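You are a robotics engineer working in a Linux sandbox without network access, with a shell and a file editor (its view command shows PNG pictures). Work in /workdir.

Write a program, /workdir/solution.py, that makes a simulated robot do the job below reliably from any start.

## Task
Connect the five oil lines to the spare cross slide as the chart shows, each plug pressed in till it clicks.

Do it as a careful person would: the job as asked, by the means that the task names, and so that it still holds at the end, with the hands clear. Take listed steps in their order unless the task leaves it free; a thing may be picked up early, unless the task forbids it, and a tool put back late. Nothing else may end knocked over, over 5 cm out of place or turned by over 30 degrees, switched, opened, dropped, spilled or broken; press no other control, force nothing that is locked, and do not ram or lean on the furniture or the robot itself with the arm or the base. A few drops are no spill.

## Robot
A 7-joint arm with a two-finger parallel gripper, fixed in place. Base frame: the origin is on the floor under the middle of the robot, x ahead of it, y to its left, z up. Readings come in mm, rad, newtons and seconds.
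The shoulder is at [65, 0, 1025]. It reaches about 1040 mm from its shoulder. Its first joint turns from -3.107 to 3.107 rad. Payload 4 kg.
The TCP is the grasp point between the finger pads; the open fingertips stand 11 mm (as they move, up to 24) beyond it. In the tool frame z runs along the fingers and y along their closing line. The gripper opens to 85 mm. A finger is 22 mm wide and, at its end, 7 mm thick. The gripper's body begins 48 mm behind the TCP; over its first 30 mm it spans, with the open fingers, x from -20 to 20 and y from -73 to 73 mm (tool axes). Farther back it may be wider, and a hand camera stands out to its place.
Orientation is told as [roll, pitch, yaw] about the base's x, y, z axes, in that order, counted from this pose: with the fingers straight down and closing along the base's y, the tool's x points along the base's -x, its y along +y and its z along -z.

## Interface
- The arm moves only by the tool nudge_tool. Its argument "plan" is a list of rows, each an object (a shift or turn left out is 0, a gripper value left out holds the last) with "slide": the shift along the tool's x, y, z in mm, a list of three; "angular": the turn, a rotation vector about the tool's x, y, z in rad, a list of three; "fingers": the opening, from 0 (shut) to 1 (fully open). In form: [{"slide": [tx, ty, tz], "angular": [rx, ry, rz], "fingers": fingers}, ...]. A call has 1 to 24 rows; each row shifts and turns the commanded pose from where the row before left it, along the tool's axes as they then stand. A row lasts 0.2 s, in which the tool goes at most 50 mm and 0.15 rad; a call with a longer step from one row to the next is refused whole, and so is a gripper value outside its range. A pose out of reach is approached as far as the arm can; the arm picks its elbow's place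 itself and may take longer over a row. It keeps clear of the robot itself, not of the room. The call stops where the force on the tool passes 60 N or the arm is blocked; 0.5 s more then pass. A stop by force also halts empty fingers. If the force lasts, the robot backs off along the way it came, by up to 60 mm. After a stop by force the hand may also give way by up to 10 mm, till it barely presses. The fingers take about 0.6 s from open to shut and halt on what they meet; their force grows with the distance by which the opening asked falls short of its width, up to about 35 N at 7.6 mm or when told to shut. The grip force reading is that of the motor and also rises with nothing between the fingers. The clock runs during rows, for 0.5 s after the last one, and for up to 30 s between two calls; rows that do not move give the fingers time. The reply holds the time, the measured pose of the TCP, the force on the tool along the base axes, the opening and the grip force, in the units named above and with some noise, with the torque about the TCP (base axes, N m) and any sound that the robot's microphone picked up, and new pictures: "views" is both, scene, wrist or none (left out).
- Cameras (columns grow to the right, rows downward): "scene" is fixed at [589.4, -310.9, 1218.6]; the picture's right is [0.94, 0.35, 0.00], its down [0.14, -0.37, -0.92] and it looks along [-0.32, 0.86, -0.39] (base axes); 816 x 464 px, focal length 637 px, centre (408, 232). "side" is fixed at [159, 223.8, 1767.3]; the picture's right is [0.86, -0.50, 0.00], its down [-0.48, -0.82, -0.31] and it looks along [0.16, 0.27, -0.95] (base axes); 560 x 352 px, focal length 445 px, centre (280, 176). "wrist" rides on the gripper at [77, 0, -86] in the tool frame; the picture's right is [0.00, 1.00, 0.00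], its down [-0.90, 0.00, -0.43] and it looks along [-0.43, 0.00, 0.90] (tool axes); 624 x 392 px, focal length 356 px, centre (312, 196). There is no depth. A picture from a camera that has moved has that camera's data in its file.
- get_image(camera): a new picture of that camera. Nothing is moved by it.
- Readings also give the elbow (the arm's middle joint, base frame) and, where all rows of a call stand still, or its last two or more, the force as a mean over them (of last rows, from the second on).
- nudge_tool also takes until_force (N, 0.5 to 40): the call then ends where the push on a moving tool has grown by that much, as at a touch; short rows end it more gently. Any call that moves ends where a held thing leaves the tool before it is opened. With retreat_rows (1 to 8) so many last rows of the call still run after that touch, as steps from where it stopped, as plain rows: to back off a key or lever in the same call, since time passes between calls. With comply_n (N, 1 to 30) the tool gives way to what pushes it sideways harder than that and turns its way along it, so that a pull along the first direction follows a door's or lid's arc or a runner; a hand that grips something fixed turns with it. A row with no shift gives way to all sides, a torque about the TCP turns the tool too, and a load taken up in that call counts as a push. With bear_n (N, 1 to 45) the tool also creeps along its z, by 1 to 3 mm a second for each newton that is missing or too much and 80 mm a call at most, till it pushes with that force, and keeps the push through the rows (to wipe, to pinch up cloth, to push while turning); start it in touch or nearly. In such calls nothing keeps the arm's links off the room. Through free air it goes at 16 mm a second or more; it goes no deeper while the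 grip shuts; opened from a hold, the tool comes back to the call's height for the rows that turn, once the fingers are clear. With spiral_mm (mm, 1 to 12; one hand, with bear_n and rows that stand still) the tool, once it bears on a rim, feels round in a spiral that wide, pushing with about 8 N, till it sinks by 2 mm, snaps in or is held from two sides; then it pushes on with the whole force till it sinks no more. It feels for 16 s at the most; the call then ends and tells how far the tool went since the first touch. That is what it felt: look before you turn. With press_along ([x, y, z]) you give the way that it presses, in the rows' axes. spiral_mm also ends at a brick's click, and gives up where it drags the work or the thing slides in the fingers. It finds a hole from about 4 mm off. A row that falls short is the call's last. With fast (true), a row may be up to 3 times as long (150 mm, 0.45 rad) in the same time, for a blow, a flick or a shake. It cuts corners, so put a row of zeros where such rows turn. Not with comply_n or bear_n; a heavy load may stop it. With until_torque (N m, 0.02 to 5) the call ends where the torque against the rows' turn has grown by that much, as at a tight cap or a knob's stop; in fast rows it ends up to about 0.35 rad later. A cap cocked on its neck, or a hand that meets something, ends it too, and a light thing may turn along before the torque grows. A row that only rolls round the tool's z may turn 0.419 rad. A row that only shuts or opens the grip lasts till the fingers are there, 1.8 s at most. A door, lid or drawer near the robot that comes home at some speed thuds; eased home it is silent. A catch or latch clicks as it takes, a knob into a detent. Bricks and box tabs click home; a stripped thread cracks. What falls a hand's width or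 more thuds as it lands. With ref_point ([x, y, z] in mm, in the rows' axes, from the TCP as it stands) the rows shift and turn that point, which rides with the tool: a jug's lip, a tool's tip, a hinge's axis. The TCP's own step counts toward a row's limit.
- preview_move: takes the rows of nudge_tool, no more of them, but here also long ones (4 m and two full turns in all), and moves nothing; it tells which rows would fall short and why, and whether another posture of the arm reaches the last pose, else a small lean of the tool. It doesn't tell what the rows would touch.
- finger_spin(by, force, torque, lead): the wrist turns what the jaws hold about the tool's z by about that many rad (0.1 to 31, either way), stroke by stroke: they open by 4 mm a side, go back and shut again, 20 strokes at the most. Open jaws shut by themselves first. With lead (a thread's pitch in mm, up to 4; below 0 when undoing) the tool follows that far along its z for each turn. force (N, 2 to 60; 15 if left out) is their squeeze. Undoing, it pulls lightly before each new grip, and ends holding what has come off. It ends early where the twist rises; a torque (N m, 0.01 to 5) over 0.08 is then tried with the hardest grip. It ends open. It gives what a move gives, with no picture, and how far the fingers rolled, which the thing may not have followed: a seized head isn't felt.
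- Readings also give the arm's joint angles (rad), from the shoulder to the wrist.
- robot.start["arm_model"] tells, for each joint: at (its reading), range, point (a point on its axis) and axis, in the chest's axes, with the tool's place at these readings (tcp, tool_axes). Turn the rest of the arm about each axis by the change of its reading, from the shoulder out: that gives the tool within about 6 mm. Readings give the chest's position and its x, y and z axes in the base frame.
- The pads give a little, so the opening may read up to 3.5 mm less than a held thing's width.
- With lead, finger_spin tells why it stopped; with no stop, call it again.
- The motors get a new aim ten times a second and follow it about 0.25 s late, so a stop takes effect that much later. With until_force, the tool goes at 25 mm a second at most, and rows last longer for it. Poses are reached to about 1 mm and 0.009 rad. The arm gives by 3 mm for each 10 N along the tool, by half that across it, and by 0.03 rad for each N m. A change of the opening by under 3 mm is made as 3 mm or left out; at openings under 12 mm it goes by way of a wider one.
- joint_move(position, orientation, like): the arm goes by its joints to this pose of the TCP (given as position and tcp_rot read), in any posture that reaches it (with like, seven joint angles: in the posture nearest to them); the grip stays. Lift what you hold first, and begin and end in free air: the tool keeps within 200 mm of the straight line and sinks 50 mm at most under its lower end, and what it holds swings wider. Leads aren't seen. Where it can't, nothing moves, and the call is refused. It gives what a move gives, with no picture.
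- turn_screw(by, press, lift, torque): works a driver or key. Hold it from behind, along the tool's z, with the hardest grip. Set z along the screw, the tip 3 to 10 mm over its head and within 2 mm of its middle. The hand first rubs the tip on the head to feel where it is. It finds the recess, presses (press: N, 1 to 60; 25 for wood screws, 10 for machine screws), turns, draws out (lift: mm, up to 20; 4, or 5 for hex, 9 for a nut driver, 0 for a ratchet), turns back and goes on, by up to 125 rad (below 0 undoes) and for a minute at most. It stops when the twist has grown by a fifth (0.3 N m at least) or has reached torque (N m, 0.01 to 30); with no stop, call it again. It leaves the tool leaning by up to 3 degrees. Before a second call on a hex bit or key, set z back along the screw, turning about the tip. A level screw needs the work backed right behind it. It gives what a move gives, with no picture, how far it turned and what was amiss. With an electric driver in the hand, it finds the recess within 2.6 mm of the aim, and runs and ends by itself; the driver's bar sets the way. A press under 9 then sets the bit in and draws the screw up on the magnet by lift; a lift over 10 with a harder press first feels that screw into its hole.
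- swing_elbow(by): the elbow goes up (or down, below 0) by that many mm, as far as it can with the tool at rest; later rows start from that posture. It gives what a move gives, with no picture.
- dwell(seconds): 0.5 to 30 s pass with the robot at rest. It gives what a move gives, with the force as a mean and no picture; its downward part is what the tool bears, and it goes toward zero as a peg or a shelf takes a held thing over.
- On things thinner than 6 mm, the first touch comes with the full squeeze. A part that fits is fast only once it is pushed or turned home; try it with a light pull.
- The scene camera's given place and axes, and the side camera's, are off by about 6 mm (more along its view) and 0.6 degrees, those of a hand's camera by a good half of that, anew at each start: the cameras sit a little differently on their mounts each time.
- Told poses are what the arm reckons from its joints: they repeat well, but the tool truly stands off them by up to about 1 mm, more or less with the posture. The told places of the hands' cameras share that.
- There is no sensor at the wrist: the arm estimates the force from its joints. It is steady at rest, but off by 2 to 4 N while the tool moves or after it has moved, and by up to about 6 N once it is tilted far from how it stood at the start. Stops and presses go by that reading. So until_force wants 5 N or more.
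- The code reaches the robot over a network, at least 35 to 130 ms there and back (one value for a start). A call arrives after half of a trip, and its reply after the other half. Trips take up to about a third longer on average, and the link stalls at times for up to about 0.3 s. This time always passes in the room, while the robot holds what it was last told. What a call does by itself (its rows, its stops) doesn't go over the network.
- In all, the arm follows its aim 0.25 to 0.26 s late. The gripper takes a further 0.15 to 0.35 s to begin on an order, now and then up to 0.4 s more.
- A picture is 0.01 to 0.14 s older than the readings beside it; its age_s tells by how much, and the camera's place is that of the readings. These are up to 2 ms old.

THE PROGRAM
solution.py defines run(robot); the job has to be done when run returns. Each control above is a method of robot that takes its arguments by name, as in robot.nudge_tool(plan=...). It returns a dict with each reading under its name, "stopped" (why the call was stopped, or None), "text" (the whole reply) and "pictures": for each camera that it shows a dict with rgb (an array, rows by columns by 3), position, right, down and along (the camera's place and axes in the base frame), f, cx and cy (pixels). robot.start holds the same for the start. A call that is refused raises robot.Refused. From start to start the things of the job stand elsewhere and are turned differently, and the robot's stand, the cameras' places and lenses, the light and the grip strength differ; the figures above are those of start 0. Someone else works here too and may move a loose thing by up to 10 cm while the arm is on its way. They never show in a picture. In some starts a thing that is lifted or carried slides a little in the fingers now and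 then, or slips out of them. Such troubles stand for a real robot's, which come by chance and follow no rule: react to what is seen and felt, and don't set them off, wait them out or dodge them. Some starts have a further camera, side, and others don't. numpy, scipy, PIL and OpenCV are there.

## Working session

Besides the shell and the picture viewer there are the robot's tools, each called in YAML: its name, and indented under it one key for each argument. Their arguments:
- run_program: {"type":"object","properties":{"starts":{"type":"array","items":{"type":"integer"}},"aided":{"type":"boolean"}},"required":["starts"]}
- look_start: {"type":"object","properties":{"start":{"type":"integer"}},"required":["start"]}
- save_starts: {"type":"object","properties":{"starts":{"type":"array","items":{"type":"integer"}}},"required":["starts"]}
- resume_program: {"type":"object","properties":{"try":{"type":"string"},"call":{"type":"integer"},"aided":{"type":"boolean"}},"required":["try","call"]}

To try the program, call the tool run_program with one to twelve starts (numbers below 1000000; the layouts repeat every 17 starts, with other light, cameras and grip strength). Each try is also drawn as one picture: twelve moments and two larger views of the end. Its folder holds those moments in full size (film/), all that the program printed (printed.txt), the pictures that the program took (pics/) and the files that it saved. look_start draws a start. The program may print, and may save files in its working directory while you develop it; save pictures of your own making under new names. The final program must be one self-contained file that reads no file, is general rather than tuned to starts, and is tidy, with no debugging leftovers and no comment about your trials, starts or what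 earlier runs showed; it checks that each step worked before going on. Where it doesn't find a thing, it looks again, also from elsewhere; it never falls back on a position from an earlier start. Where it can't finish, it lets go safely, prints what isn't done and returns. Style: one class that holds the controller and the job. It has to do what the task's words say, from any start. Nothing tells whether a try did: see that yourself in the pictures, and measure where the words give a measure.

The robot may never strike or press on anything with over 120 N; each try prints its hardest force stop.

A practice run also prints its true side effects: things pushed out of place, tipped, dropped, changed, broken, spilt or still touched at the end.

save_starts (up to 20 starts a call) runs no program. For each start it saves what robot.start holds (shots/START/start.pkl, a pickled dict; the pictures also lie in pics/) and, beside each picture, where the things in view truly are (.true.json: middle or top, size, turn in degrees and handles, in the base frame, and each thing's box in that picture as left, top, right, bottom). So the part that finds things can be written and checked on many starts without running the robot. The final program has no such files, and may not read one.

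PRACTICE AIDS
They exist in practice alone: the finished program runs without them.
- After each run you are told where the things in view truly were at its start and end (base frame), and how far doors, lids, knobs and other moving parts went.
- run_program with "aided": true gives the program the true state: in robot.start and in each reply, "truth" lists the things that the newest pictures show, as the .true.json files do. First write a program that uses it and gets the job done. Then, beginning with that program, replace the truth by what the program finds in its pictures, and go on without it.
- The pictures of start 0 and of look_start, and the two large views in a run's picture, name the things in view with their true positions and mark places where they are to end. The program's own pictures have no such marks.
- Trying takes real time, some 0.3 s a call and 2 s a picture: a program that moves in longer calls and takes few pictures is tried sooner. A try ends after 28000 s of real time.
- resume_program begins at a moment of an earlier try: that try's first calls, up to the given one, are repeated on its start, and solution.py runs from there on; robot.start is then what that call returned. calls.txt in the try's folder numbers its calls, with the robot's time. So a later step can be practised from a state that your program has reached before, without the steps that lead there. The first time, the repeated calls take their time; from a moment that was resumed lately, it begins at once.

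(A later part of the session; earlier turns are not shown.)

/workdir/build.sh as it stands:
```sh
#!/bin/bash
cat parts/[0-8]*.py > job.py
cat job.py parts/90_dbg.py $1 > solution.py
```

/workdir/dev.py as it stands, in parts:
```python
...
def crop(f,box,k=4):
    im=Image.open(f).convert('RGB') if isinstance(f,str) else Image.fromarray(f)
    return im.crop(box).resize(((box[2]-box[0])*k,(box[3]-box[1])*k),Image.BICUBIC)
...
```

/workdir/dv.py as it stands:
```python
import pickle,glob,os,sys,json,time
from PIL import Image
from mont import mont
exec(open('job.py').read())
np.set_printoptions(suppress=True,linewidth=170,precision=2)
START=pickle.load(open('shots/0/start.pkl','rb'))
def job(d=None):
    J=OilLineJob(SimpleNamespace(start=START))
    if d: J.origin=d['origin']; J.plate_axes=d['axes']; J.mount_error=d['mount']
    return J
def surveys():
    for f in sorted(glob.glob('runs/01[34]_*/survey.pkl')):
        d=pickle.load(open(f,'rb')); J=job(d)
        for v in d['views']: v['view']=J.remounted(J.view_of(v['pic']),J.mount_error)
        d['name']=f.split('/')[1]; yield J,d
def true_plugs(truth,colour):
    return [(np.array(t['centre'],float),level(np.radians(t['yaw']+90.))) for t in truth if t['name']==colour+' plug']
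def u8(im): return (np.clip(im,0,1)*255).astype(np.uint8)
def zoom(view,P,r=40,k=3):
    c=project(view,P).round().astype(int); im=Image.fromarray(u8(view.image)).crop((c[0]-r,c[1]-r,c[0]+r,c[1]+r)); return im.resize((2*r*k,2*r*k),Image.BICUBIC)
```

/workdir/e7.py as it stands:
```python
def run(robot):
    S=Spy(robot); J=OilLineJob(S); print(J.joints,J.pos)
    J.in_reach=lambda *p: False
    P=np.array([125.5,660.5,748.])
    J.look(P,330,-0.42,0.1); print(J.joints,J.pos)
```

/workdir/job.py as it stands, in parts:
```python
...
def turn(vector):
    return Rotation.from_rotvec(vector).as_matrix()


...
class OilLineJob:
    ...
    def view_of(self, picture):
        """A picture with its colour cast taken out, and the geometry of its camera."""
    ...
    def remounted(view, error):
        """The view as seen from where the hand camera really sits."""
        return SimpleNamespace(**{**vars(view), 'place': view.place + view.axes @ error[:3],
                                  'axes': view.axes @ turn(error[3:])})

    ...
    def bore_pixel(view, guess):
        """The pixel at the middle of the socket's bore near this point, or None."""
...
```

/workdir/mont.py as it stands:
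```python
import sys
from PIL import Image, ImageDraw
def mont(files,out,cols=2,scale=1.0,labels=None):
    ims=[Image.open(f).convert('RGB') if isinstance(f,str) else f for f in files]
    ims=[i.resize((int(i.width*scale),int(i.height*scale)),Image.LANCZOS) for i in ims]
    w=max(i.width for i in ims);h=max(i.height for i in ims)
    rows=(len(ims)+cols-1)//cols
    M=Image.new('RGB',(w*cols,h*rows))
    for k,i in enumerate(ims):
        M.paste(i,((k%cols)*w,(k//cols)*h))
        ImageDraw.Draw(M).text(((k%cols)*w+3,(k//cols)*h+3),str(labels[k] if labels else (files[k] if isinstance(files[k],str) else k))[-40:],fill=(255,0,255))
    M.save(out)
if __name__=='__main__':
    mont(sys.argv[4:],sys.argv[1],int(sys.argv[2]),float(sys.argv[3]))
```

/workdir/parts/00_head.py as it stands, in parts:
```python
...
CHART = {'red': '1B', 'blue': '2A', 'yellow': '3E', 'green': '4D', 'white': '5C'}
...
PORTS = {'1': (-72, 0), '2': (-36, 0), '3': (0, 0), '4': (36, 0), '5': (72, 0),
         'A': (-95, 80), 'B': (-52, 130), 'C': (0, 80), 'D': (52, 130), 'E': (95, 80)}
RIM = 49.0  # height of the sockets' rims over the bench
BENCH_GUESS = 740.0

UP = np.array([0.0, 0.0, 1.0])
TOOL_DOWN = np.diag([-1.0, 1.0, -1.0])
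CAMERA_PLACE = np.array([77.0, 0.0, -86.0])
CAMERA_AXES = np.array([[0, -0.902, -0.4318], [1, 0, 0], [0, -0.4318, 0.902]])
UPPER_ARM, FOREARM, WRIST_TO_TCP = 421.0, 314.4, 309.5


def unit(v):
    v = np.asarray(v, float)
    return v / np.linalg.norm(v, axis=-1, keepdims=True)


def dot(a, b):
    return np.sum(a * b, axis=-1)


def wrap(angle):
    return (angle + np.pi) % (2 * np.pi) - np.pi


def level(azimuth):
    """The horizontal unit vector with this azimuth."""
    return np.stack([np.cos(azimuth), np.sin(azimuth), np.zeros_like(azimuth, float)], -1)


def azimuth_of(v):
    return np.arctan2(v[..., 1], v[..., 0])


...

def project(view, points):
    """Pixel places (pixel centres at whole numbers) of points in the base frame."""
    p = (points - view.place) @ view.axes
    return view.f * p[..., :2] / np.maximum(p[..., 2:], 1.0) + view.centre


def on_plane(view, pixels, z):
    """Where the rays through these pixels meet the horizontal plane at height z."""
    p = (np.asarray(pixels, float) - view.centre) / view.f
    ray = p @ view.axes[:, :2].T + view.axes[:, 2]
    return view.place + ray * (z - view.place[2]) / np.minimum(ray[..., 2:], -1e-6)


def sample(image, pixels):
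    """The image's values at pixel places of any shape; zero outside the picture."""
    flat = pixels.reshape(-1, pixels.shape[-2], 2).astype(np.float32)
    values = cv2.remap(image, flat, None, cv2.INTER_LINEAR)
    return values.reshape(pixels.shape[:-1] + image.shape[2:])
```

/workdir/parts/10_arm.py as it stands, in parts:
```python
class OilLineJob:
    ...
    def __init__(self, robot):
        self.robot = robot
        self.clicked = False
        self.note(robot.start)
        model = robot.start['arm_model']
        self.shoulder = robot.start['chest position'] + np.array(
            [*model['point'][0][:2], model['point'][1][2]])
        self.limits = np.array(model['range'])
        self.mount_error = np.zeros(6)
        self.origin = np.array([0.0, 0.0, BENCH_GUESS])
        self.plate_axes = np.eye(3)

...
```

View /workdir/tmp/m1.png

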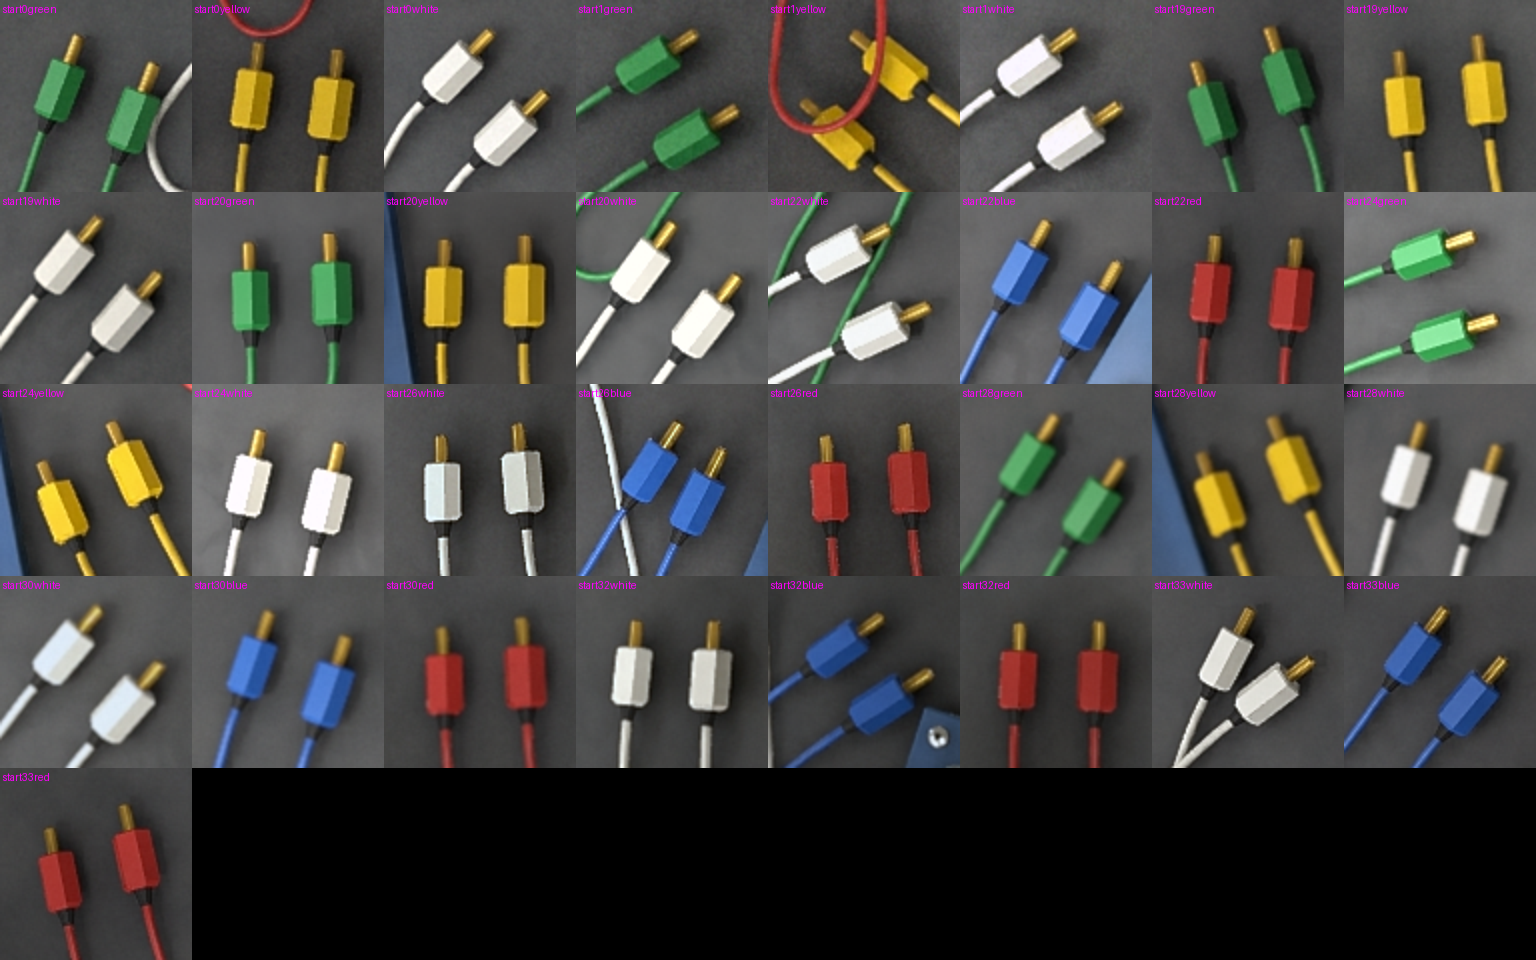

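```bash
cd /workdir && python3 - <<'EOF'
s=open('parts/00_head.py').read()
s=s.replace('''BENCH_GUESS = 740.0
''','''BENCH_GUESS = 740.0
# Plate, manifold, slide, slide base, knob and feed pipe: u from, u to, v from, v to, height.
BLOCKS = [(-145, 145, -34, 166, 10), (-96, 96, -28, 14, 38), (-118, 118, 53, 148, 38),
          (-135, 135, 70, 130, 22), (118, 143, 93, 107, 37), (-132, -96, -11, -3, 26)]

# A plug along its axis, from the middle of its body: stem tip, body ends, boot end.
TIP, BODY, BOOT = 27.0, 14.0, 22.0
BODY_RADIUS, LYING_HEIGHT = 8.8, 8.0
# Hue from and to (each fading over the given degrees), and the saturation of full colour.
PAINTS = {'red': (-12, 8, 14, 8, 0.55), 'yellow': (45, 3, 62, 10, 0.65), 'green': (115, 15, 150, 15, 0.45),
          'blue': (216, 3, 232, 10, 0.6), 'brass': (33, 8, 48, 8, 0.42)}
''')
s=s.replace('''def project(view''','''def ramp(x, low, high):
    return np.clip((x - low) / (high - low), 0, 1)


def project(view''')
s+='''def plug_template():
    """Probes round a plug's outline. Each row: place along and across the axis, outward step in
    the picture, bulge of the end face, weight on the plug's colour and weight on brass."""
    rows = []

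    def edge(places, gap, weights):
        for (along, across, normal, bulge), side in product(places, (-1, 1)):
            step = gap * side * np.array(normal)
            rows.append([along, across + step[0], step[1], bulge,
                         *(-side * np.array(weights) / len(places))])

    sides = [(a, s * BODY_RADIUS, (s, 0), 0) for a in np.linspace(-11, 11, 6) for s in (-1, 1)]
    ends = [(e * (BODY - 0.5), b, (0, e), e * np.sqrt(BODY_RADIUS ** 2 - b * b) * 0.9)
            for e in (-1, 1) for b in (-6, -5, 5, 6)]
    stem = [(a, s * 3, (s, 0), 0) for a in (20, 22.5, 25) for s in (-1, 1)]
    for gap in (1.3, 3.0):
        edge(sides, gap, (0.16, 0))
        edge(ends, gap, (0.08, 0))
        edge([(TIP, b, (0, 1), 2.5) for b in (-1, 1)], gap, (0, 0.04))
    edge(stem, 1.5, (0, 0.16))
    rows += [[a, b, 0, 0, 0.12 / 6, 0] for a in (-7, 0, 7) for b in (-3, 3)]
    rows += [[a, 0, 0, 0, 0, 0.04] for a in (19, 24)]
    rows += [[-BOOT + 2, 0, 0, 0, -0.08, 0], [-BOOT - 2.5, 0, 0, 0, 0.08, 0]]
    return np.array(rows, np.float32)


TEMPLATE = plug_template()


'''
open('parts/00_head.py','w').write(s)
s=open('parts/10_arm.py').read()
s=s.replace("        self.mount_error = np.zeros(6)\n","        self.random = np.random.default_rng(0)\n        self.mount_error = np.zeros(6)\n")
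open('parts/10_arm.py','w').write(s)
EOF
cat > parts/30_plug.py <<'EOF'
    # ---------------------------------------------------------------- plugs

    def local(self, points):
        return (points - self.origin) @ self.plate_axes

    def ground(self, points, margin=0.0):
        """The height of the bench, the plate or its fittings under these points."""
        u, v, _ = np.moveaxis(self.local(points), -1, 0)
        height = np.zeros_like(u)
        for u0, u1, v0, v1, top in BLOCKS:
            inside = (u > u0 - margin) & (u < u1 + margin) & (v > v0 - margin) & (v < v1 + margin)
            height = np.maximum(height, inside * top)
        for port_u, port_v in PORTS.values():
            height = np.maximum(height, RIM * (np.hypot(u - port_u, v - port_v) < 10 + margin))
        return self.origin[2] + height

    @staticmethod
    def paint(view, colour, distance):
        """How surely each pixel shows this colour, for things at about this distance."""
        if colour == 'white':
            pale = cv2.GaussianBlur(view.image.min(2), (0, 0), 0.7)
            size = int(26 * view.f / distance) | 1
            around = cv2.morphologyEx(pale, cv2.MORPH_OPEN, np.ones((size, size), np.uint8))
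            return ramp(pale / (around + 0.04), 1.2, 1.9) * ramp(pale / (view.image.max(2) + 0.01), 0.65, 0.8)
        hue, saturation, value = cv2.split(
            cv2.cvtColor(cv2.GaussianBlur(view.image, (0, 0), 0.7), cv2.COLOR_RGB2HSV))
        hue = (hue + 60) % 360 - 60
        low, low_fade, high, high_fade, full = PAINTS[colour]
        sure = (ramp(hue, low - low_fade, low) * ramp(hue, high + high_fade, high)
                * ramp(saturation, 0.35 * full, full) * ramp(value, 0.05, 0.12))
        if colour == 'brass':
            sure *= 1 - ramp(saturation, 0.68, 0.78) * ramp(hue, 43, 45)
        return sure

    def painted(self, views, colour, near):
        """The views, each with maps of a plug's colour and of brass."""
        return [SimpleNamespace(**vars(view), maps=np.dstack(
            [self.paint(view, name, np.linalg.norm(near - view.place)) for name in (colour, 'brass')]))
            for view in views]

    @staticmethod
    def in_sight(view, points):
        """Which points lie in the picture and clear of the open fingers."""
        offset = abs((project(view, points) - view.centre) / view.centre)
        x, y, z = np.moveaxis((points - view.place) @ view.axes, -1, 0)
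        return (offset.max(-1) < 0.96) & ((y < 0.13 * z) | (abs(x) < 0.3 * z))

    def plug_score(self, views, centres, stems, template=TEMPLATE):
        """How well plugs with these centres and stem directions fit the views; 1 is perfect."""
        along, across, outward, bulge = template.T[:4, :, None]
        total, seen = 0, 0
        for view in views:
            sight = unit(centres - view.place)
            side = unit(np.cross(stems, sight) + 1e-9)
            forward = np.cross(sight, side)
            slant = abs(dot(stems, sight))[:, None, None]
            points = (centres[:, None] + along * stems[:, None] + across * side[:, None]
                      + (outward + bulge * slant) * forward[:, None])
            visible = self.in_sight(view, centres)
            total += visible * np.einsum('nkc,kc->n', sample(view.maps, project(view, points)), template[:, 4:])
            seen += visible
        return total / np.maximum(seen, min(2, len(views)))

    def refine_plug(self, views, centre, stem, spread=3.0, lying=False):
        """The best fitting plug near this one, by a narrowing random search."""
        best = np.r_[centre, 20 * stem]
        scatter = spread * np.eye(6)
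        for _ in range(14):
            tries = best + self.random.normal(size=(160, 6)) @ scatter
            if lying:
                tries[:, 2], tries[:, 5] = self.origin[2] + LYING_HEIGHT, 0
            tries[:, 3:] = 20 * unit(tries[:, 3:])
            elite = tries[np.argsort(-self.plug_score(views, tries[:, :3], tries[:, 3:] / 20))[:20]]
            scatter = np.linalg.cholesky((elite - best).T @ (elite - best) / 20 + 0.01 * np.eye(6)).T
            best = elite.mean(0)
        centre, stem = best[:3], unit(best[3:])
        return SimpleNamespace(centre=centre, stem=stem, lying=lying,
                               score=self.plug_score(views, centre[None], stem[None])[0])

    def settle_plug(self, views, centre, stem):
        """Refines a plug's pose, and lays it exactly flat if it rests on the bench."""
        plug = self.refine_plug(views, centre, stem)
        if abs(plug.centre[2] - self.origin[2] - LYING_HEIGHT) < 2.5 and abs(plug.stem[2]) < 0.12:
            flat = self.refine_plug(views, plug.centre, plug.stem, 1.0, lying=True)
            if flat.score > plug.score - 0.03:
                return flat
        return plug

    def find_plugs(self, views, colour, near, radius):
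        """The loose plugs of a colour round a place, best first. One view finds lying ones only."""
        views = self.painted(views, colour, near)
        lying = len(views) == 1
        steps = np.arange(-radius, radius, 4.0)
        heights = self.origin[2] + LYING_HEIGHT + np.arange(0, 1 if lying else 76, 5.0)
        spots = np.stack(np.meshgrid(near[0] + steps, near[1] + steps, heights), -1).reshape(-1, 3)
        evidence, seen = np.ones(len(spots)), 0
        for view in views:
            scale = view.f / np.linalg.norm(near - view.place)
            solid = cv2.GaussianBlur(view.maps[..., 0], (0, 0), 4 * scale)
            stem_near = cv2.dilate(view.maps[..., 1], np.ones((int(48 * scale),) * 2, np.uint8))
            visible = self.in_sight(view, spots)
            values = sample(solid * (0.5 + 0.5 * stem_near), project(view, spots.reshape(len(steps), -1, 3)))
            evidence = np.where(visible, np.minimum(evidence, values.ravel()), evidence)
            seen += visible
        evidence *= seen >= min(2, len(views))
        spots = spots[np.argsort(-evidence)[:min(900, (evidence > 0.35).sum())]]
        spots = spots[spots[:, 2] > self.ground(spots, -3) + 4]
        stems = np.concatenate([level(np.linspace(0, 2 * np.pi, count, False)) * np.cos(dip) - UP * np.sin(dip)
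                                for dip, count in ((0, 24), (0.45, 18), (0.9, 12), (1.35, 5), (-0.45, 18))
                                if dip == 0 or not lying])
        centres, stems = np.repeat(spots, len(stems), 0), np.tile(stems, (len(spots), 1))
        scores = np.concatenate([self.plug_score(views, centres[i:i + 4000], stems[i:i + 4000], ROUGH)
                                 for i in range(0, len(centres), 4000)] + [[]])
        plugs = []
        for _ in range(6):
            if not len(scores) or scores.max() < 0.3:
                break
            i = np.argmax(scores)
            plug = (self.refine_plug(views, centres[i], stems[i], lying=True) if lying
                    else self.settle_plug(views, centres[i], stems[i]))
            scores[(np.linalg.norm(centres - centres[i], axis=1) < 12) & (stems @ stems[i] > 0.5)] = 0
            if plug.score > 0.6:
                scores[np.linalg.norm(centres - plug.centre, axis=1) < 16] = 0
            plugs.append(plug)
        plugs.sort(key=lambda plug: -plug.score)
        return [plug for i, plug in enumerate(plugs) if plug.score > 0.2
                and all(np.linalg.norm(plug.centre - other.centre) > 16 for other in plugs[:i])]

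EOF
python3 - <<'EOF'
s=open('/workdir/parts/00_head.py').read()
s=s.replace('''TEMPLATE = plug_template()
''','''TEMPLATE = plug_template()
ROUGH = np.array([[-8, 0, 0, 0, 0.25, 0], [8, 0, 0, 0, 0.25, 0], [0, 14, 0, 0, -0.2, 0], [0, -14, 0, 0, -0.2, 0],
                  [19, 0, 0, 0, 0, 0.25], [24, 0, 0, 0, 0, 0.25], [22, 8, 0, 0, 0, -0.15],
                  [22, -8, 0, 0, 0, -0.15]], np.float32)
''')
open('/workdir/parts/00_head.py','w').write(s)
EOF
cat > t7.py <<'EOF'
from dv import *
for J,d in surveys():
    V=d['views']; print(d['name'])
    for c in CHART:
        vs=[v for v in V if v['tag']==c]
        T={tuple(p):s for v in V for p,s in true_plugs(v['truth'],c)}; P=np.array(list(T)); S=np.array(list(T.values()))
        def rep(pl):
            out=[]
            for p in pl:
                k=np.argmin(np.linalg.norm(P-p.centre,axis=1)); e=p.centre+2.5*p.stem-P[k]
                out.append(f"{p.score:.2f}{'L' if p.lying else ''}"+(f"({e@S[k]:.1f},{e@np.cross(UP,S[k]):.1f},{e[2]:.1f} {np.degrees(wrap(azimuth_of(p.stem)-azimuth_of(S[k]))):.0f})" if np.linalg.norm(e)<8 else '(X)'))
            return ' '.join(out)
        t=time.time()
        w=[p for v in V if v['tag']=='wide' for p in J.find_plugs([v['view']],c,on_plane(v['view'],v['view'].centre,748),420)]; t1=time.time()-t
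        s=f"  {c[0]} wide {rep(w)}"
        if vs: t=time.time(); s+=f" | {rep(J.find_plugs([v['view'] for v in vs],c,P.mean(0),200))} {t1:.1f}s {time.time()-t:.1f}s"
        print(s)
EOF
./build.sh e7.py; python3 t7.py
```

```text
013_start0
  r wide 0.78L(-0.0,-0.1,-0.4 -0) 0.76L(0.0,-0.7,-0.4 1) 0.39L(X) 0.38L(X) 0.23L(X)
  b wide 0.82L(0.2,0.2,-0.4 0) 0.81L(0.4,0.3,-0.4 1)
  y wide 0.45L(X) 0.45L(X) 0.31L(X) 0.76L(-0.8,-0.1,-0.4 2) 0.64L(-6.9,-0.5,-0.4 -178) 0.46L(X) | 0.93L(-0.5,-0.0,-0.4 -1) 0.93L(0.2,-0.6,-0.4 -1) 0.67(X) 0.46(X) 0.46(X) 0.43(X) 0.3s 0.5s
  g wide 0.78L(-1.4,0.7,-0.4 -0) 0.77L(-1.0,-0.2,-0.4 1) 0.42L(X) 0.35L(X) 0.31L(X) 0.20L(X) | 0.92L(-0.8,-0.8,-0.4 1) 0.91L(-0.6,-0.4,-0.4 -0) 0.49(X) 0.2s 0.5s
  w wide 0.88L(-0.6,-0.3,-0.4 1) 0.85L(-0.5,0.3,-0.4 -1) 0.48L(X) 0.43L(X) 0.43L(X) 0.47L(X) 0.45L(X) 0.43L(X) 0.37L(X) | 0.94L(0.1,-0.1,-0.4 0) 0.93L(-0.0,-0.6,-0.4 0) 0.3s 0.6s
013_start1
  r wide 0.74L(-1.5,-0.0,-1.0 -1) 0.73L(-1.3,0.5,-1.0 -2) 0.43L(X) 0.41L(X) 0.37L(X) 0.34L(X)
  b wide 0.76L(-0.4,0.9,-1.0 -0) 0.74L(0.1,0.4,-1.0 -2) 0.37L(X)
  y wide 0.54L(X) 0.49L(X) 0.40L(X) 0.34L(X) 0.32L(X) | 0.58L(-7.0,2.4,-1.0 -177) 0.52(X) 0.48(X) 0.40(X) 0.39(X) 0.37(X) 0.2s 0.4s
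  g wide 0.79L(-1.0,0.1,-1.0 0) 0.78L(-0.9,0.2,-1.0 -1) 0.37L(X) | 0.88L(-1.4,-0.1,-1.0 1) 0.87L(-0.9,-0.5,-1.0 1) 0.48(X) 0.2s 0.5s
  w wide 0.82L(-1.9,1.2,-1.0 4) 0.82L(-2.1,0.6,-1.0 4) 0.40L(X) 0.49L(X) 0.44L(X) 0.42L(X) 0.41L(X) 0.39L(X) 0.38L(X) | 0.90L(-1.5,0.5,-1.0 -0) 0.90L(-1.5,1.1,-1.0 0) 0.49(X) 0.3s 0.6s
014_start19
  r wide 0.74L(0.3,-1.6,0.6 -2) 0.73L(-0.2,-1.7,0.6 -4)
  b wide 0.79L(1.9,0.8,0.6 2) 0.79L(0.8,1.3,0.6 -1) 0.31L(X) 0.29L(X)
  y wide 0.68L(-4.8,-0.3,0.6 -179) 0.66L(-5.0,-0.9,0.6 178) 0.40L(X) 0.36L(X) | 0.90(1.7,0.1,-2.4 -1) 0.90(1.4,0.2,-2.2 -1) 0.67(X) 0.46(X) 0.2s 0.4s
  g wide 0.81L(2.0,-1.0,0.6 -0) 0.79L(1.8,-0.6,0.6 -0) 0.27L(X) 0.31L(X) 0.21L(X) | 0.91L(1.6,-0.5,0.6 1) 0.90L(1.9,-0.6,0.6 -0) 0.52(X) 0.3s 0.5s
  w wide 0.85L(0.9,1.6,0.6 -2) 0.84L(1.0,1.4,0.6 0) 0.44L(X) 0.38L(X) 0.29L(X) 0.47L(X) 0.44L(X) 0.43L(X) 0.43L(X) 0.39L(X) | 0.91L(0.8,1.6,0.6 0) 0.91L(1.3,1.5,0.6 0) 0.3s 0.6s
014_start20
  r wide 0.81L(-1.1,-1.3,-0.3 -0) 0.80L(-0.8,-1.7,-0.3 -1) 0.23L(X)
  b wide 0.79L(-1.4,-0.1,-0.3 -0) 0.77L(-1.1,0.0,-0.3 -1) 0.31L(X) 0.29L(X)
  y wide 0.77L(-1.0,-1.1,-0.3 -2) 0.68L(-6.4,-0.6,-0.3 180) 0.44L(X) 0.34L(X) | 0.92L(-0.6,-0.1,-0.3 -1) 0.91(-0.1,0.3,-2.0 -1) 0.77(X) 0.47(X) 0.36(X) 0.1s 0.4s
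  g wide 0.83L(-0.7,-0.3,-0.3 -1) 0.82L(-1.1,-0.3,-0.3 -1) 0.45L(X) 0.28L(X) 0.21L(X) 0.20L(X) | 0.93L(-0.8,-0.3,-0.3 0) 0.92L(-0.3,-0.3,-0.3 -0) 0.72(X) 0.3s 0.5s
  w wide 0.87L(-0.6,-1.1,-0.3 -1) 0.85L(-1.0,-1.3,-0.3 -2) 0.54L(X) 0.46L(X) 0.49L(X) 0.46L(X) 0.46L(X) 0.45L(X) | 0.95L(-1.3,-0.7,-0.3 -0) 0.95L(-0.5,-0.9,-0.3 -0) 0.46(X) 0.3s 0.5s
014_start22
  r wide 0.78L(-0.5,0.1,-1.0 0) 0.77L(-0.2,0.1,-1.0 2) 0.41L(X) | 0.89L(0.1,0.6,-1.0 -0) 0.87L(0.5,0.5,-1.0 -1) 0.73(X) 0.2s 0.4s
  b wide 0.78L(0.1,1.0,-1.0 -1) 0.73L(0.1,0.6,-1.0 -1) 0.30L(X) 0.30L(X) 0.28L(X) 0.28L(X) | 0.90L(-0.3,0.6,-1.0 1) 0.84L(-0.3,0.1,-1.0 1) 0.43(X) 0.2s 0.5s
  y wide 0.73L(-0.7,-0.8,-1.0 2) 0.72L(-1.4,-0.6,-1.0 -5) 0.46L(X) 0.44L(X)
  g wide 0.82L(0.2,0.4,-1.0 -0) 0.81L(0.2,0.9,-1.0 0) 0.50L(X) 0.35L(X) 0.35L(X) 0.31L(X) 0.20L(X)
  w wide 0.85L(-0.0,1.2,-1.0 -0) 0.84L(0.1,-0.1,-1.0 0) 0.37L(X) 0.50L(X) 0.45L(X) 0.43L(X) 0.42L(X) | 0.91(-1.1,-0.5,1.8 1) 0.89L(-0.7,0.6,-1.0 -1) 0.3s 0.5s
014_start24
  r wide 0.79L(-3.2,1.4,0.1 0) 0.79L(-3.6,1.8,0.1 -1)
  b wide 0.74L(-2.5,-1.4,0.1 -1) 0.68L(-2.0,-1.5,0.1 -0)
  y wide 0.74L(-3.1,2.2,0.1 2) 0.73L(-2.4,1.3,0.1 1) 0.44L(X) 0.40L(X) 0.38L(X) | 0.89L(-3.1,3.2,0.1 -1) 0.87L(-2.3,3.1,0.1 -1) 0.46(X) 0.44(X) 0.42(X) 0.2s 0.6s
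  g wide 0.73L(-2.2,-2.4,0.1 -1) 0.71L(-1.9,-2.7,0.1 -1) 0.23L(X) 0.22L(X) | 0.84L(-1.4,-2.2,0.1 1) 0.83L(-1.2,-2.4,0.1 0) 0.44(X) 0.2s 0.6s
  w wide 0.85L(-3.3,0.6,0.1 0) 0.83L(-3.2,0.2,0.1 -3) 0.40L(X) 0.30L(X) 0.39L(X) 0.39L(X) 0.35L(X) 0.35L(X) 0.29L(X) | 0.94L(-3.1,0.3,0.1 -0) 0.94L(-2.6,0.7,0.1 -1) 0.65(X) 0.3s 0.5s
014_start26
  r wide 0.76L(1.3,0.5,-1.1 -1) 0.76L(1.8,1.2,-1.1 2) | 0.86L(0.8,-0.2,-1.1 -1) 0.86L(0.5,-1.0,-1.1 1) 0.71(X) 0.1s 0.5s
  b wide 0.78L(1.1,-0.2,-1.1 -1) 0.77L(0.5,1.1,-1.1 5) | 0.91L(0.4,-0.3,-1.1 1) 0.88L(0.7,-0.9,-1.1 1) 0.52(X) 0.51(X) 0.1s 0.5s
  y wide 0.75L(1.0,-0.1,-1.1 0) 0.74L(0.8,0.2,-1.1 -2) 0.36L(X) 0.31L(X) 0.29L(X)
  g wide 0.80L(-1.4,-0.7,-1.1 0) 0.78L(-1.0,-0.2,-1.1 1) 0.28L(X) 0.28L(X)
  w wide 0.86L(-0.3,-0.5,-1.1 -1) 0.84L(0.1,0.1,-1.1 -0) 0.36L(X) 0.34L(X) 0.38L(X) | 0.94(-0.2,-0.8,0.5 1) 0.93(-0.0,-0.2,0.4 0) 0.63(X) 0.3s 0.6s
014_start28
  r wide 0.73L(-0.6,-1.9,-1.4 0) 0.73L(-0.4,-2.0,-1.4 2)
  b wide 0.74L(2.6,-1.3,-1.4 -1) 0.73L(2.2,0.4,-1.4 3)
  y wide 0.73L(-1.3,-3.5,-1.4 -4) 0.63L(-6.4,-2.7,-1.4 178) 0.43L(X) 0.38L(X) | 0.83L(-1.0,-1.0,-1.4 -1) 0.68L(-7.3,-0.4,-1.4 -178) 0.57(X) 0.2s 0.5s
  g wide 0.74L(1.6,-2.2,-1.4 -2) 0.72L(2.3,-1.3,-1.4 1) 0.42L(X) | 0.83L(1.5,-1.0,-1.4 2) 0.82L(0.8,-1.7,-1.4 1) 0.51(X) 0.2s 0.5s
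  w wide 0.83L(1.1,-0.9,-1.4 2) 0.81L(1.0,-1.0,-1.4 3) 0.49L(X) 0.57L(X) 0.31L(X) | 0.93L(0.1,-1.3,-1.4 -0) 0.91L(0.2,-1.1,-1.4 -0) 0.57(X) 0.3s 0.6s
014_start30
  r wide 0.71L(-0.1,-1.4,-1.3 -2) 0.70L(-0.1,-0.4,-1.3 2) | 0.86L(0.2,0.3,-1.3 -2) 0.86L(0.0,-0.1,-1.3 -0) 0.73(X) 0.1s 0.5s
  b wide 0.78L(-0.3,1.0,-1.3 -1) 0.78L(-0.6,0.5,-1.3 0) | 0.87L(-0.2,-0.6,-1.3 1) 0.87L(-0.1,-0.0,-1.3 -0) 0.53(X) 0.1s 0.5s
  y wide 0.74L(0.1,-0.4,-1.3 -2) 0.67L(-5.8,-1.4,-1.3 -179) 0.33L(X) 0.32L(X) 0.32L(X) 0.31L(X)
  g wide 0.74L(-0.8,-0.5,-1.3 3) 0.74L(-1.9,-0.1,-1.3 6)
  w wide 0.82L(-1.0,-0.6,-1.3 -2) 0.82L(-0.9,-0.2,-1.3 3) 0.23L(X) 0.34L(X) 0.28L(X) | 0.90L(-1.3,-0.2,-1.3 1) 0.88L(-1.0,-0.2,-1.3 0) 0.3s 0.6s
014_start32
  r wide 0.72L(-0.4,2.7,-0.9 2) 0.71L(-0.2,1.2,-0.9 -5) 0.23L(X) | 0.85L(-0.2,1.4,-0.9 -1) 0.84L(-0.2,0.4,-0.9 1) 0.79(X) 0.2s 0.4s
  b wide 0.77L(-0.4,1.0,-0.9 -2) 0.73L(0.4,1.7,-0.9 -3) 0.32L(X) 0.36L(X) 0.31L(X) | 0.87L(-1.2,-0.3,-0.9 0) 0.82L(-0.3,0.9,-0.9 -1) 0.2s 0.5s
  y wide 0.71L(-6.9,0.9,-0.9 180) 0.68L(-5.4,0.7,-0.9 -180) 0.41L(X) 0.38L(X) 0.34L(X)
  g wide 0.77L(-0.4,1.1,-0.9 -1) 0.76L(-0.8,2.4,-0.9 -1) 0.40L(X) 0.37L(X) 0.31L(X)
  w wide 0.84L(1.1,3.0,-0.9 2) 0.83L(0.7,2.7,-0.9 2) 0.43L(X) 0.52L(X) 0.49L(X) 0.44L(X) 0.43L(X) 0.43L(X) | 0.94L(0.0,1.1,-0.9 -1) 0.94L(0.0,1.4,-0.9 0) 0.75(X) 0.3s 0.5s
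014_start33
  r wide 0.75L(0.7,0.2,-0.6 -1) 0.74L(1.1,0.3,-0.6 1) 0.42L(X) 0.41L(X) | 0.91L(0.3,0.3,-0.6 0) 0.91L(0.2,0.2,-0.6 1) 0.59(X) 0.45(X) 0.43(X) 0.2s 0.5s
  b wide 0.79L(1.8,0.6,-0.6 0) 0.79L(1.6,-0.3,-0.6 0) 0.32L(X) 0.30L(X) 0.29L(X) | 0.89(0.8,0.2,-2.4 1) 0.88(0.7,-0.3,-2.7 2) 0.49(X) 0.43(X) 0.2s 0.4s
  y wide 0.49L(X) 0.48L(X) 0.41L(X) 0.41L(X) 0.76L(-0.6,1.1,-0.6 4) 0.73L(0.5,0.4,-0.6 1) 0.40L(X) 0.34L(X)
  g wide 0.79L(0.6,-1.3,-0.6 -1) 0.78L(0.1,-0.3,-0.6 -1) 0.48L(X) 0.34L(X) 0.38L(X) 0.38L(X)
  w wide 0.84L(-1.1,-0.2,-0.6 -180) 0.82L(-1.0,-0.2,-0.6 179) 0.58L(X) 0.52L(X) 0.44L(X) 0.48L(X) 0.47L(X) 0.47L(X) 0.46L(X) 0.43L(X) | 0.93L(-0.1,-0.6,-0.6 180) 0.91L(-0.3,-0.4,-0.6 -180) 0.44(X) 0.3s 0.6s
```

```bash
cd /workdir && cat > t8.py <<'EOF'
from dv import *
pattern=np.array([(*p,RIM) for p in PORTS.values()])
for J,d in surveys():
    o=J.origin; g=np.array([292.5,285.5]); e=(o[:2]-g)-np.round((o[:2]-g)/35.355)*35.355
    print(d['name'][4:],'err',e,o[2].round(1),J.mount_error[:3],J.mount_error[3:]*1000)
    out=[]
    for v in d['views']:
        if v['tag']!='plate': continue
        vw=v['view']; R=[]
        for p in pattern:
            P=J.origin+J.plate_axes@p; px=J.bore_pixel(vw,P)
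            if px is not None: R.append(px-project(vw,P))
        R=np.array(R); out.append(f"{len(R)}:{np.median(R,0)[0]:.1f},{np.median(R,0)[1]:.1f}~{np.sqrt(((R-np.median(R,0))**2).mean()):.1f}")
    print('    ',' '.join(out))
EOF
python3 t8.py
```

```text
start0 err [ 0.19 -0.39] 739.6 [-0.43  3.   -1.96] [ 1.73  0.55 -2.13]
     10:0.1,0.0~0.1 10:-0.0,-0.0~0.2 10:0.1,0.1~0.1 10:-0.0,-0.1~0.2 10:0.2,0.0~0.3 10:-0.1,-0.1~0.2
start1 err [-0.65  0.13] 739.0 [-2.81 -0.12  4.64] [ 7.39  6.18 -5.47]
     10:-0.1,-0.1~0.1 10:-0.1,-0.0~0.1 10:0.1,0.0~0.1 10:-0.1,0.0~0.1 10:0.2,-0.1~0.6 10:-0.1,-0.1~0.2
start19 err [0.97 1.57] 740.6 [-2.19  1.4  -0.82] [-6.32  8.54  5.64]
     10:-0.1,-0.1~0.1 10:0.2,-0.1~0.1 10:-0.3,0.3~0.2 10:0.2,-0.4~0.2 10:0.1,0.3~0.1 10:-0.1,0.0~0.1
start20 err [-0.1  -0.61] 739.7 [0.66 0.25 6.83] [-6.82 -0.28  0.78]
     10:-0.1,-0.1~0.1 10:0.1,-0.2~0.1 10:-0.0,0.1~0.2 10:-0.1,0.3~0.1 10:-0.0,-0.0~0.2 10:0.1,-0.0~0.2
start22 err [-0.17  0.15] 739.0 [-2.78  1.96  6.99] [ 1.01 -3.18  3.7 ]
numpy/_core/fromnumeric.py:3860: RuntimeWarning: Mean of empty slice.
  return _methods._mean(a, axis=axis, dtype=dtype,
numpy/_core/_methods.py:144: RuntimeWarning: invalid value encountered in scalar divide
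  ret = ret.dtype.type(ret / rcount)
Traceback (most recent call last):
  File "/workdir/t8.py", line 13, in <module>
    R=np.array(R); out.append(f"{len(R)}:{np.median(R,0)[0]:.1f},{np.median(R,0)[1]:.1f}~{np.sqrt(((R-np.median(R,0))**2).mean()):.1f}")
                                          ~~~~~~~~~~~~~~^^^
IndexError: invalid index to scalar variable.
```

```bash
cd /workdir && sed -i 's/        R=np.array(R); out/        if not R: out.append("none"); continue\n        R=np.array(R); out/' t8.py && python3 t8.py | tail -14; python3 mont.py tmp/m1.png 4 0.55 $(ls runs/014_start22/pics/*wrist.png | head -8 ) $(ls runs/014_start24/pics/*wrist.png | head -7 | tail -4)
```

```text
start22 err [-0.17  0.15] 739.0 [-2.78  1.96  6.99] [ 1.01 -3.18  3.7 ]
     10:0.0,-0.0~0.1 10:0.0,-0.1~0.2 10:0.0,0.0~0.2 none 9:0.0,0.1~0.2 10:-0.0,-0.1~0.1
start24 err [-2.03 -1.96] 740.1 [-0.99  1.25 -2.65] [2.63 0.1  2.45]
     10:-0.1,-0.0~0.1 10:-0.3,-0.3~0.1 10:1.3,0.1~0.2 10:-0.4,0.4~0.1 10:1.0,-0.7~0.6 10:-0.2,0.3~0.2
start26 err [ 0.87 -0.26] 738.9 [-1.67  0.75 -2.09] [  2.32   2.17 -10.17]
     9:0.1,0.1~0.1 10:0.1,0.1~0.2 9:-0.0,-0.1~0.1 10:-0.1,0.0~0.5 9:0.1,-0.0~1.0 10:0.1,-0.1~0.9
start28 err [ 1.29 -0.92] 738.6 [-0.64 -3.64 -3.63] [-0.22  2.35 -0.43]
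     10:-0.2,0.1~0.2 9:0.1,1.0~0.5 10:-0.2,-0.1~0.5 10:0.7,-0.1~0.1 10:-0.2,-0.1~0.3 9:0.2,-0.2~0.3
start30 err [-0.05 -0.23] 738.7 [-4.22  3.2   3.32] [ 3.68 -1.25  0.43]
     8:0.1,0.1~0.1 10:-0.1,-0.1~0.4 10:0.1,-0.2~0.3 10:-0.0,0.0~0.2 8:0.1,-0.3~0.6 9:-0.1,0.1~0.1
start32 err [-0.76  0.45] 739.1 [-2.18  0.31 -3.88] [ 1.15  5.54 -0.54]
     9:-0.0,0.1~0.1 10:-0.3,0.2~0.1 10:0.3,-0.1~0.1 10:0.1,0.2~0.1 9:0.3,-0.4~0.7 10:-0.2,-0.2~0.3
start33 err [-0.21  0.69] 739.4 [-0.69 -2.69 -6.27] [ 0.46  1.16 -1.71]
     10:-0.0,-0.0~0.1 10:0.6,0.3~0.1 9:-0.2,-0.1~0.1 10:-0.7,0.0~0.2 10:-0.2,0.0~0.1 10:0.7,-0.3~0.2
```

View /workdir/tmp/m1.png

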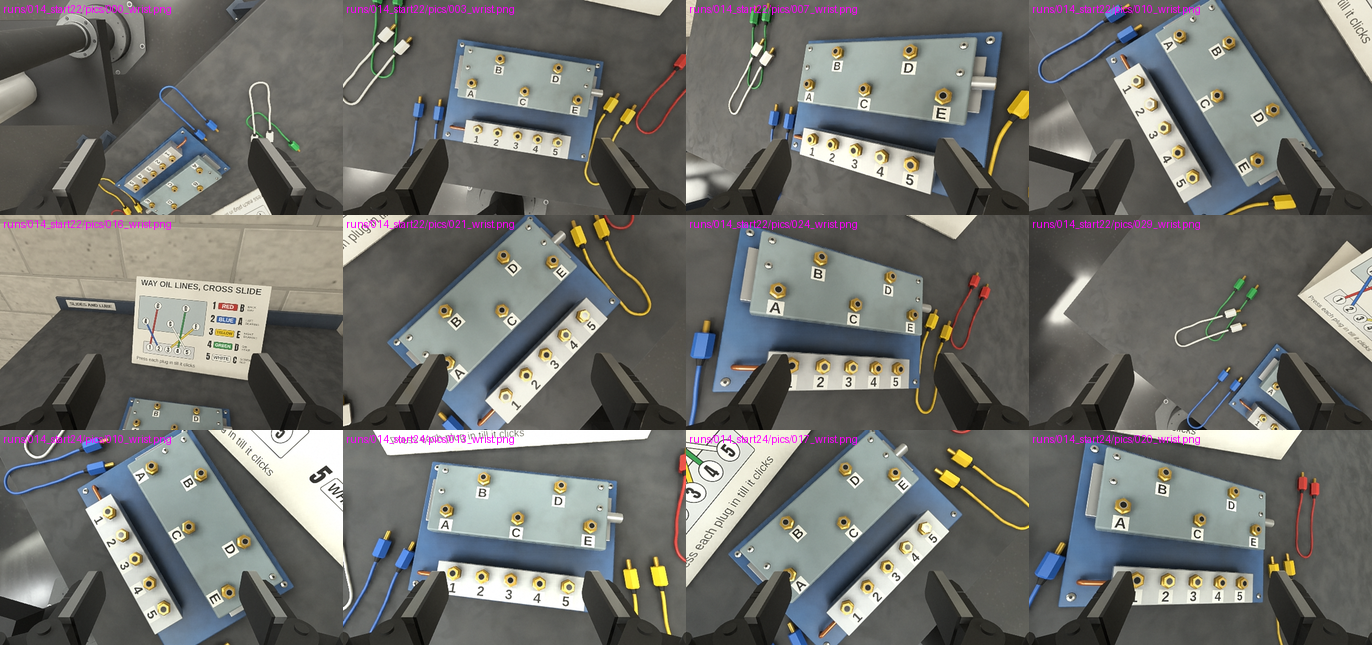

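```bash
cd /workdir && cat > t8.py <<'EOF'
from dv import *
pattern=np.array([(*p,RIM) for p in PORTS.values()])
for J,d in surveys():
    vs=[v for v in d['views'] if v['tag']=='plate']
    obs=[]
    for v in vs:
        L=[(p,J.bore_pixel(v['view'],J.origin+J.plate_axes@p)) for p in pattern]; L=[l for l in L if l[1] is not None]
        if len(L)>4: obs.append((J.view_of(v['pic']),np.array([l[0] for l in L]),np.array([l[1] for l in L]),v['joints']))
    out=[]
    for sp,sr,px in ((0.01,1e-5,0.5),(0.5,1e-5,0.2),(0.4,0.0012,0.2)):
        def mis(x):
            N=x[10:].reshape(-1,6); r=[]
            for (vw,P,Q,_),n in zip(obs,N):
                r.append((project(J.remounted(vw,x[4:10]+n),x[:3]+P@turn(UP*x[3]).T)-Q).ravel()/px)
            return np.concatenate(r+[x[4:7]/3,x[7:10]/0.007,(N[:,:3]/sp).ravel(),(N[:,3:]/sr).ravel()])
        x=least_squares(mis,np.r_[J.origin,azimuth_of(J.plate_axes[:,0]),J.mount_error,np.zeros(6*len(obs))],loss='soft_l1',x_scale='jac').x
        o=x[:3]; g=np.array([292.5,285.5]); e=(o[:2]-g)-np.round((o[:2]-g)/35.355)*35.355
        out.append(f"{e[0]:5.1f} {e[1]:5.1f} {o[2]-740:5.1f} {np.degrees(x[3])+45:5.2f} |")
    print(d['name'][9:].ljust(3),*out, np.round([o[3][5] for o in obs],1))
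EOF
python3 t8.py
```

```text
0     0.2  -0.4  -0.4  0.13 |  -0.1  -0.1  -0.4 -0.07 |  -0.1  -0.1  -0.6 -0.06 | [ 0.8  0.5  0.9 -0.7 -1.3 -1.1]
1    -0.7   0.1  -1.0  0.27 |  -0.8   0.3  -0.9  0.07 |  -0.7   0.3  -1.0  0.08 | [ 0.7  0.3  0.7 -0.2 -1.2 -1.1]
19    1.0   1.6   0.6 -0.25 |   1.1   1.3   0.4  0.03 |   1.1   1.2   0.3  0.04 | [ 0.8  0.6  0.9 -0.8 -1.4 -1.2]
20   -0.1  -0.6  -0.3 -0.19 |  -0.0  -0.6  -0.2 -0.05 |  -0.1  -0.6  -0.5 -0.04 | [ 0.7  0.6  0.9 -0.5 -1.3 -1.1]
22   -0.2   0.1  -1.0  0.15 |  -0.2   0.2  -0.8 -0.04 |  -0.1   0.1  -1.0 -0.04 | [0.7 0.7 0.8 0.9 0.8]
24   -2.0  -2.0   0.1 -0.02 |  -2.0  -2.0  -0.1 -0.13 |  -1.8  -1.8  -0.3 -0.10 | [ 0.7  0.5  0.8  0.  -0.9 -0.7]
26    0.9  -0.3  -1.1  0.47 |   0.8  -0.2  -1.1  0.35 |   0.6  -0.2  -1.3  0.35 | [ 0.7  0.7  0.9 -0.  -1.1 -1. ]
28    1.3  -0.9  -1.4  0.12 |   0.8  -0.6  -1.6 -0.06 |   0.6  -0.6  -1.6 -0.08 | [0.7 0.3 0.8 0.  0.8 0.3]
30   -0.0  -0.2  -1.3 -0.02 |   0.0  -0.3  -1.1 -0.05 |  -0.1  -0.4  -1.2 -0.02 | [0.7 0.5 0.8 0.  0.9 0.7]
32   -0.8   0.5  -0.9  0.30 |  -0.9   0.4  -1.1  0.13 |  -1.0   0.4  -1.2  0.12 | [ 0.7  0.4  0.7 -0.   0.8  0.6]
33   -0.2   0.7  -0.6  0.15 |  -0.4   0.8  -1.2  0.05 |  -0.4   0.8  -1.3  0.06 | [ 0.7  0.3  0.7 -0.   0.8  0.6]
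```

```bash
cd /workdir && python3 - <<'EOF'
s=open('parts/00_head.py').read()
s=s.replace("'brass': (33, 8, 48, 8, 0.42)","'brass': (33, 8, 43, 3.5, 0.42)")
s=s.replace("[[-BOOT + 2, 0, 0, 0, -0.08, 0], [-BOOT - 2.5, 0, 0, 0, 0.08, 0]]","[[-BOOT + 2, 0, 0, 0, -0.08, -0.1], [-BOOT - 2.5, 0, 0, 0, 0.08, -0.05]]")
s=s.replace("[22, -8, 0, 0, 0, -0.15]]","[22, -8, 0, 0, 0, -0.15], [-20, 0, 0, 0, -0.15, -0.15]]")
open('parts/00_head.py','w').write(s)
s=open('parts/30_plug.py').read()
old=s[s.index("        sure = (ramp(hue"):s.index("    def painted")]
s=s.replace(old,'''        return (ramp(hue, low - low_fade, low) * ramp(hue, high + high_fade, high)
                * ramp(saturation, 0.35 * full, full) * ramp(value, 0.05, 0.12))

''')
open('parts/30_plug.py','w').write(s)
EOF
cat > t7.py <<'EOF'
from dv import *
for J,d in surveys():
    V=d['views']; s=d['name'][9:].ljust(3)
    for c in CHART:
        vs=[v for v in V if v['tag']==c]
        T={tuple(p):s for v in V for p,s in true_plugs(v['truth'],c)}; P=np.array(list(T)); S=np.array(list(T.values()))
        def rep(pl):
            good=[[],[]]; bad=[0]
            for p in pl:
                k=np.argmin(np.linalg.norm(P-p.centre,axis=1)); e=p.centre+2.5*p.stem-P[k]
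                if np.linalg.norm(e)<6 and (p.stem@S[k]>0.9 or (c=='white' and '33' in d['name'])): good[k].append(p.score)
                else: bad.append(p.score)
            return f"{100*min(max(g+[0]) for g in good):.0f}/{100*max(bad):.0f}"
        w=[p for v in V if v['tag']=='wide' for p in J.find_plugs([v['view']],c,on_plane(v['view'],v['view'].centre,748),420)]
        s+=f"  {c[0]} {rep(w)} "+(rep(J.find_plugs([v['view'] for v in vs],c,P.mean(0),200)) if vs else '').ljust(6)
    print(s)
EOF
./build.sh e7.py; python3 t7.py
```

```text
0    r 76/38         b 81/0         y 0/62 91/65   g 73/0 89/57   w 85/43 92/36 
1    r 73/44         b 74/37         y 54/23 0/49    g 78/0 87/0    w 83/45 86/0  
19   r 73/0         b 79/31         y 64/40 88/62   g 79/27 90/57   w 84/38 90/0  
20   r 80/23         b 69/27         y 73/29 89/73   g 82/38 92/72   w 85/39 88/0  
22   r 77/40 87/73   b 66/33 84/46   y 64/33         g 81/45         w 79/48 82/0  
24   r 79/0         b 67/0         y 68/30 84/49   g 67/0 76/0    w 80/41 94/63 
26   r 75/0 86/68   b 72/0 82/56   y 71/24         g 74/28         w 82/36 88/56 
28   r 73/0         b 73/0         y 59/42 75/53   g 72/41 83/51   w 81/52 91/57 
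30   r 67/0 85/73   b 78/0 87/54   y 71/23         g 73/0         w 81/33 81/0  
32   r 71/0 83/77   b 73/36 81/0    y 64/36         g 76/0         w 83/43 94/75 
33   r 74/32 91/59   b 79/33 88/52   y 66/25         g 75/24         w 82/40 91/44 
```

```bash
cd /workdir && cat >> dv.py <<'EOF'
def overlay(view,plugs,P,r=60,k=3,maps=None,pts=None):
    c=project(view,P).round().astype(int)
    img=view.image if maps is None else np.dstack([maps[...,0],maps[...,1],view.image.mean(2)*.6])
    im=np.array(Image.fromarray(u8(img)).crop((c[0]-r,c[1]-r,c[0]+r,c[1]+r)).resize((int(2*r*k),int(2*r*k)),Image.BICUBIC))
    f=lambda X:tuple((((project(view,X)-c+r+.5)*k-.5)).round().astype(int).tolist())
    for X in (pts if pts is not None else []): cv2.circle(im,f(X),0,(0,255,255),-1)
    for p in plugs:
        n=unit(np.cross(p.stem,p.centre-view.place)); Q=[p.centre+a*p.stem+b*n for a,b in((-22,0),(-14,0),(-14,8.8),(14,8.8),(14,3),(27,3),(27,-3),(14,-3),(14,-8.8),(-14,-8.8),(-14,0))]
        cv2.polylines(im,[np.array([f(q) for q in Q])],False,(255,0,255),1); cv2.putText(im,f'{100*p.score:.0f}',f(p.centre),0,.4,(0,255,255))
    return Image.fromarray(im)
EOF
cat > t9.py <<'EOF'
from dv import *
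ims=[]
for J,d in surveys():
    V=d['views']; c='yellow'
    if d['name'][9:] not in('0','1','28'): continue
    P=np.mean([p for v in V for p,s in true_plugs(v['truth'],c)],0)
    for vs in ([[v['view'] for v in V if v['tag']=='wide'][1]],[v['view'] for v in V if v['tag']==c]):
        pl=J.find_plugs(vs,c,P,200); v=J.painted(vs,c,P)[0]
        ims+=[overlay(v,pl,P,50,3.5),overlay(v,[],P,50,3.5,v.maps)]
mont(ims,'tmp/m1.png',4)
EOF
python3 t9.py
```

```text
(no output)
```

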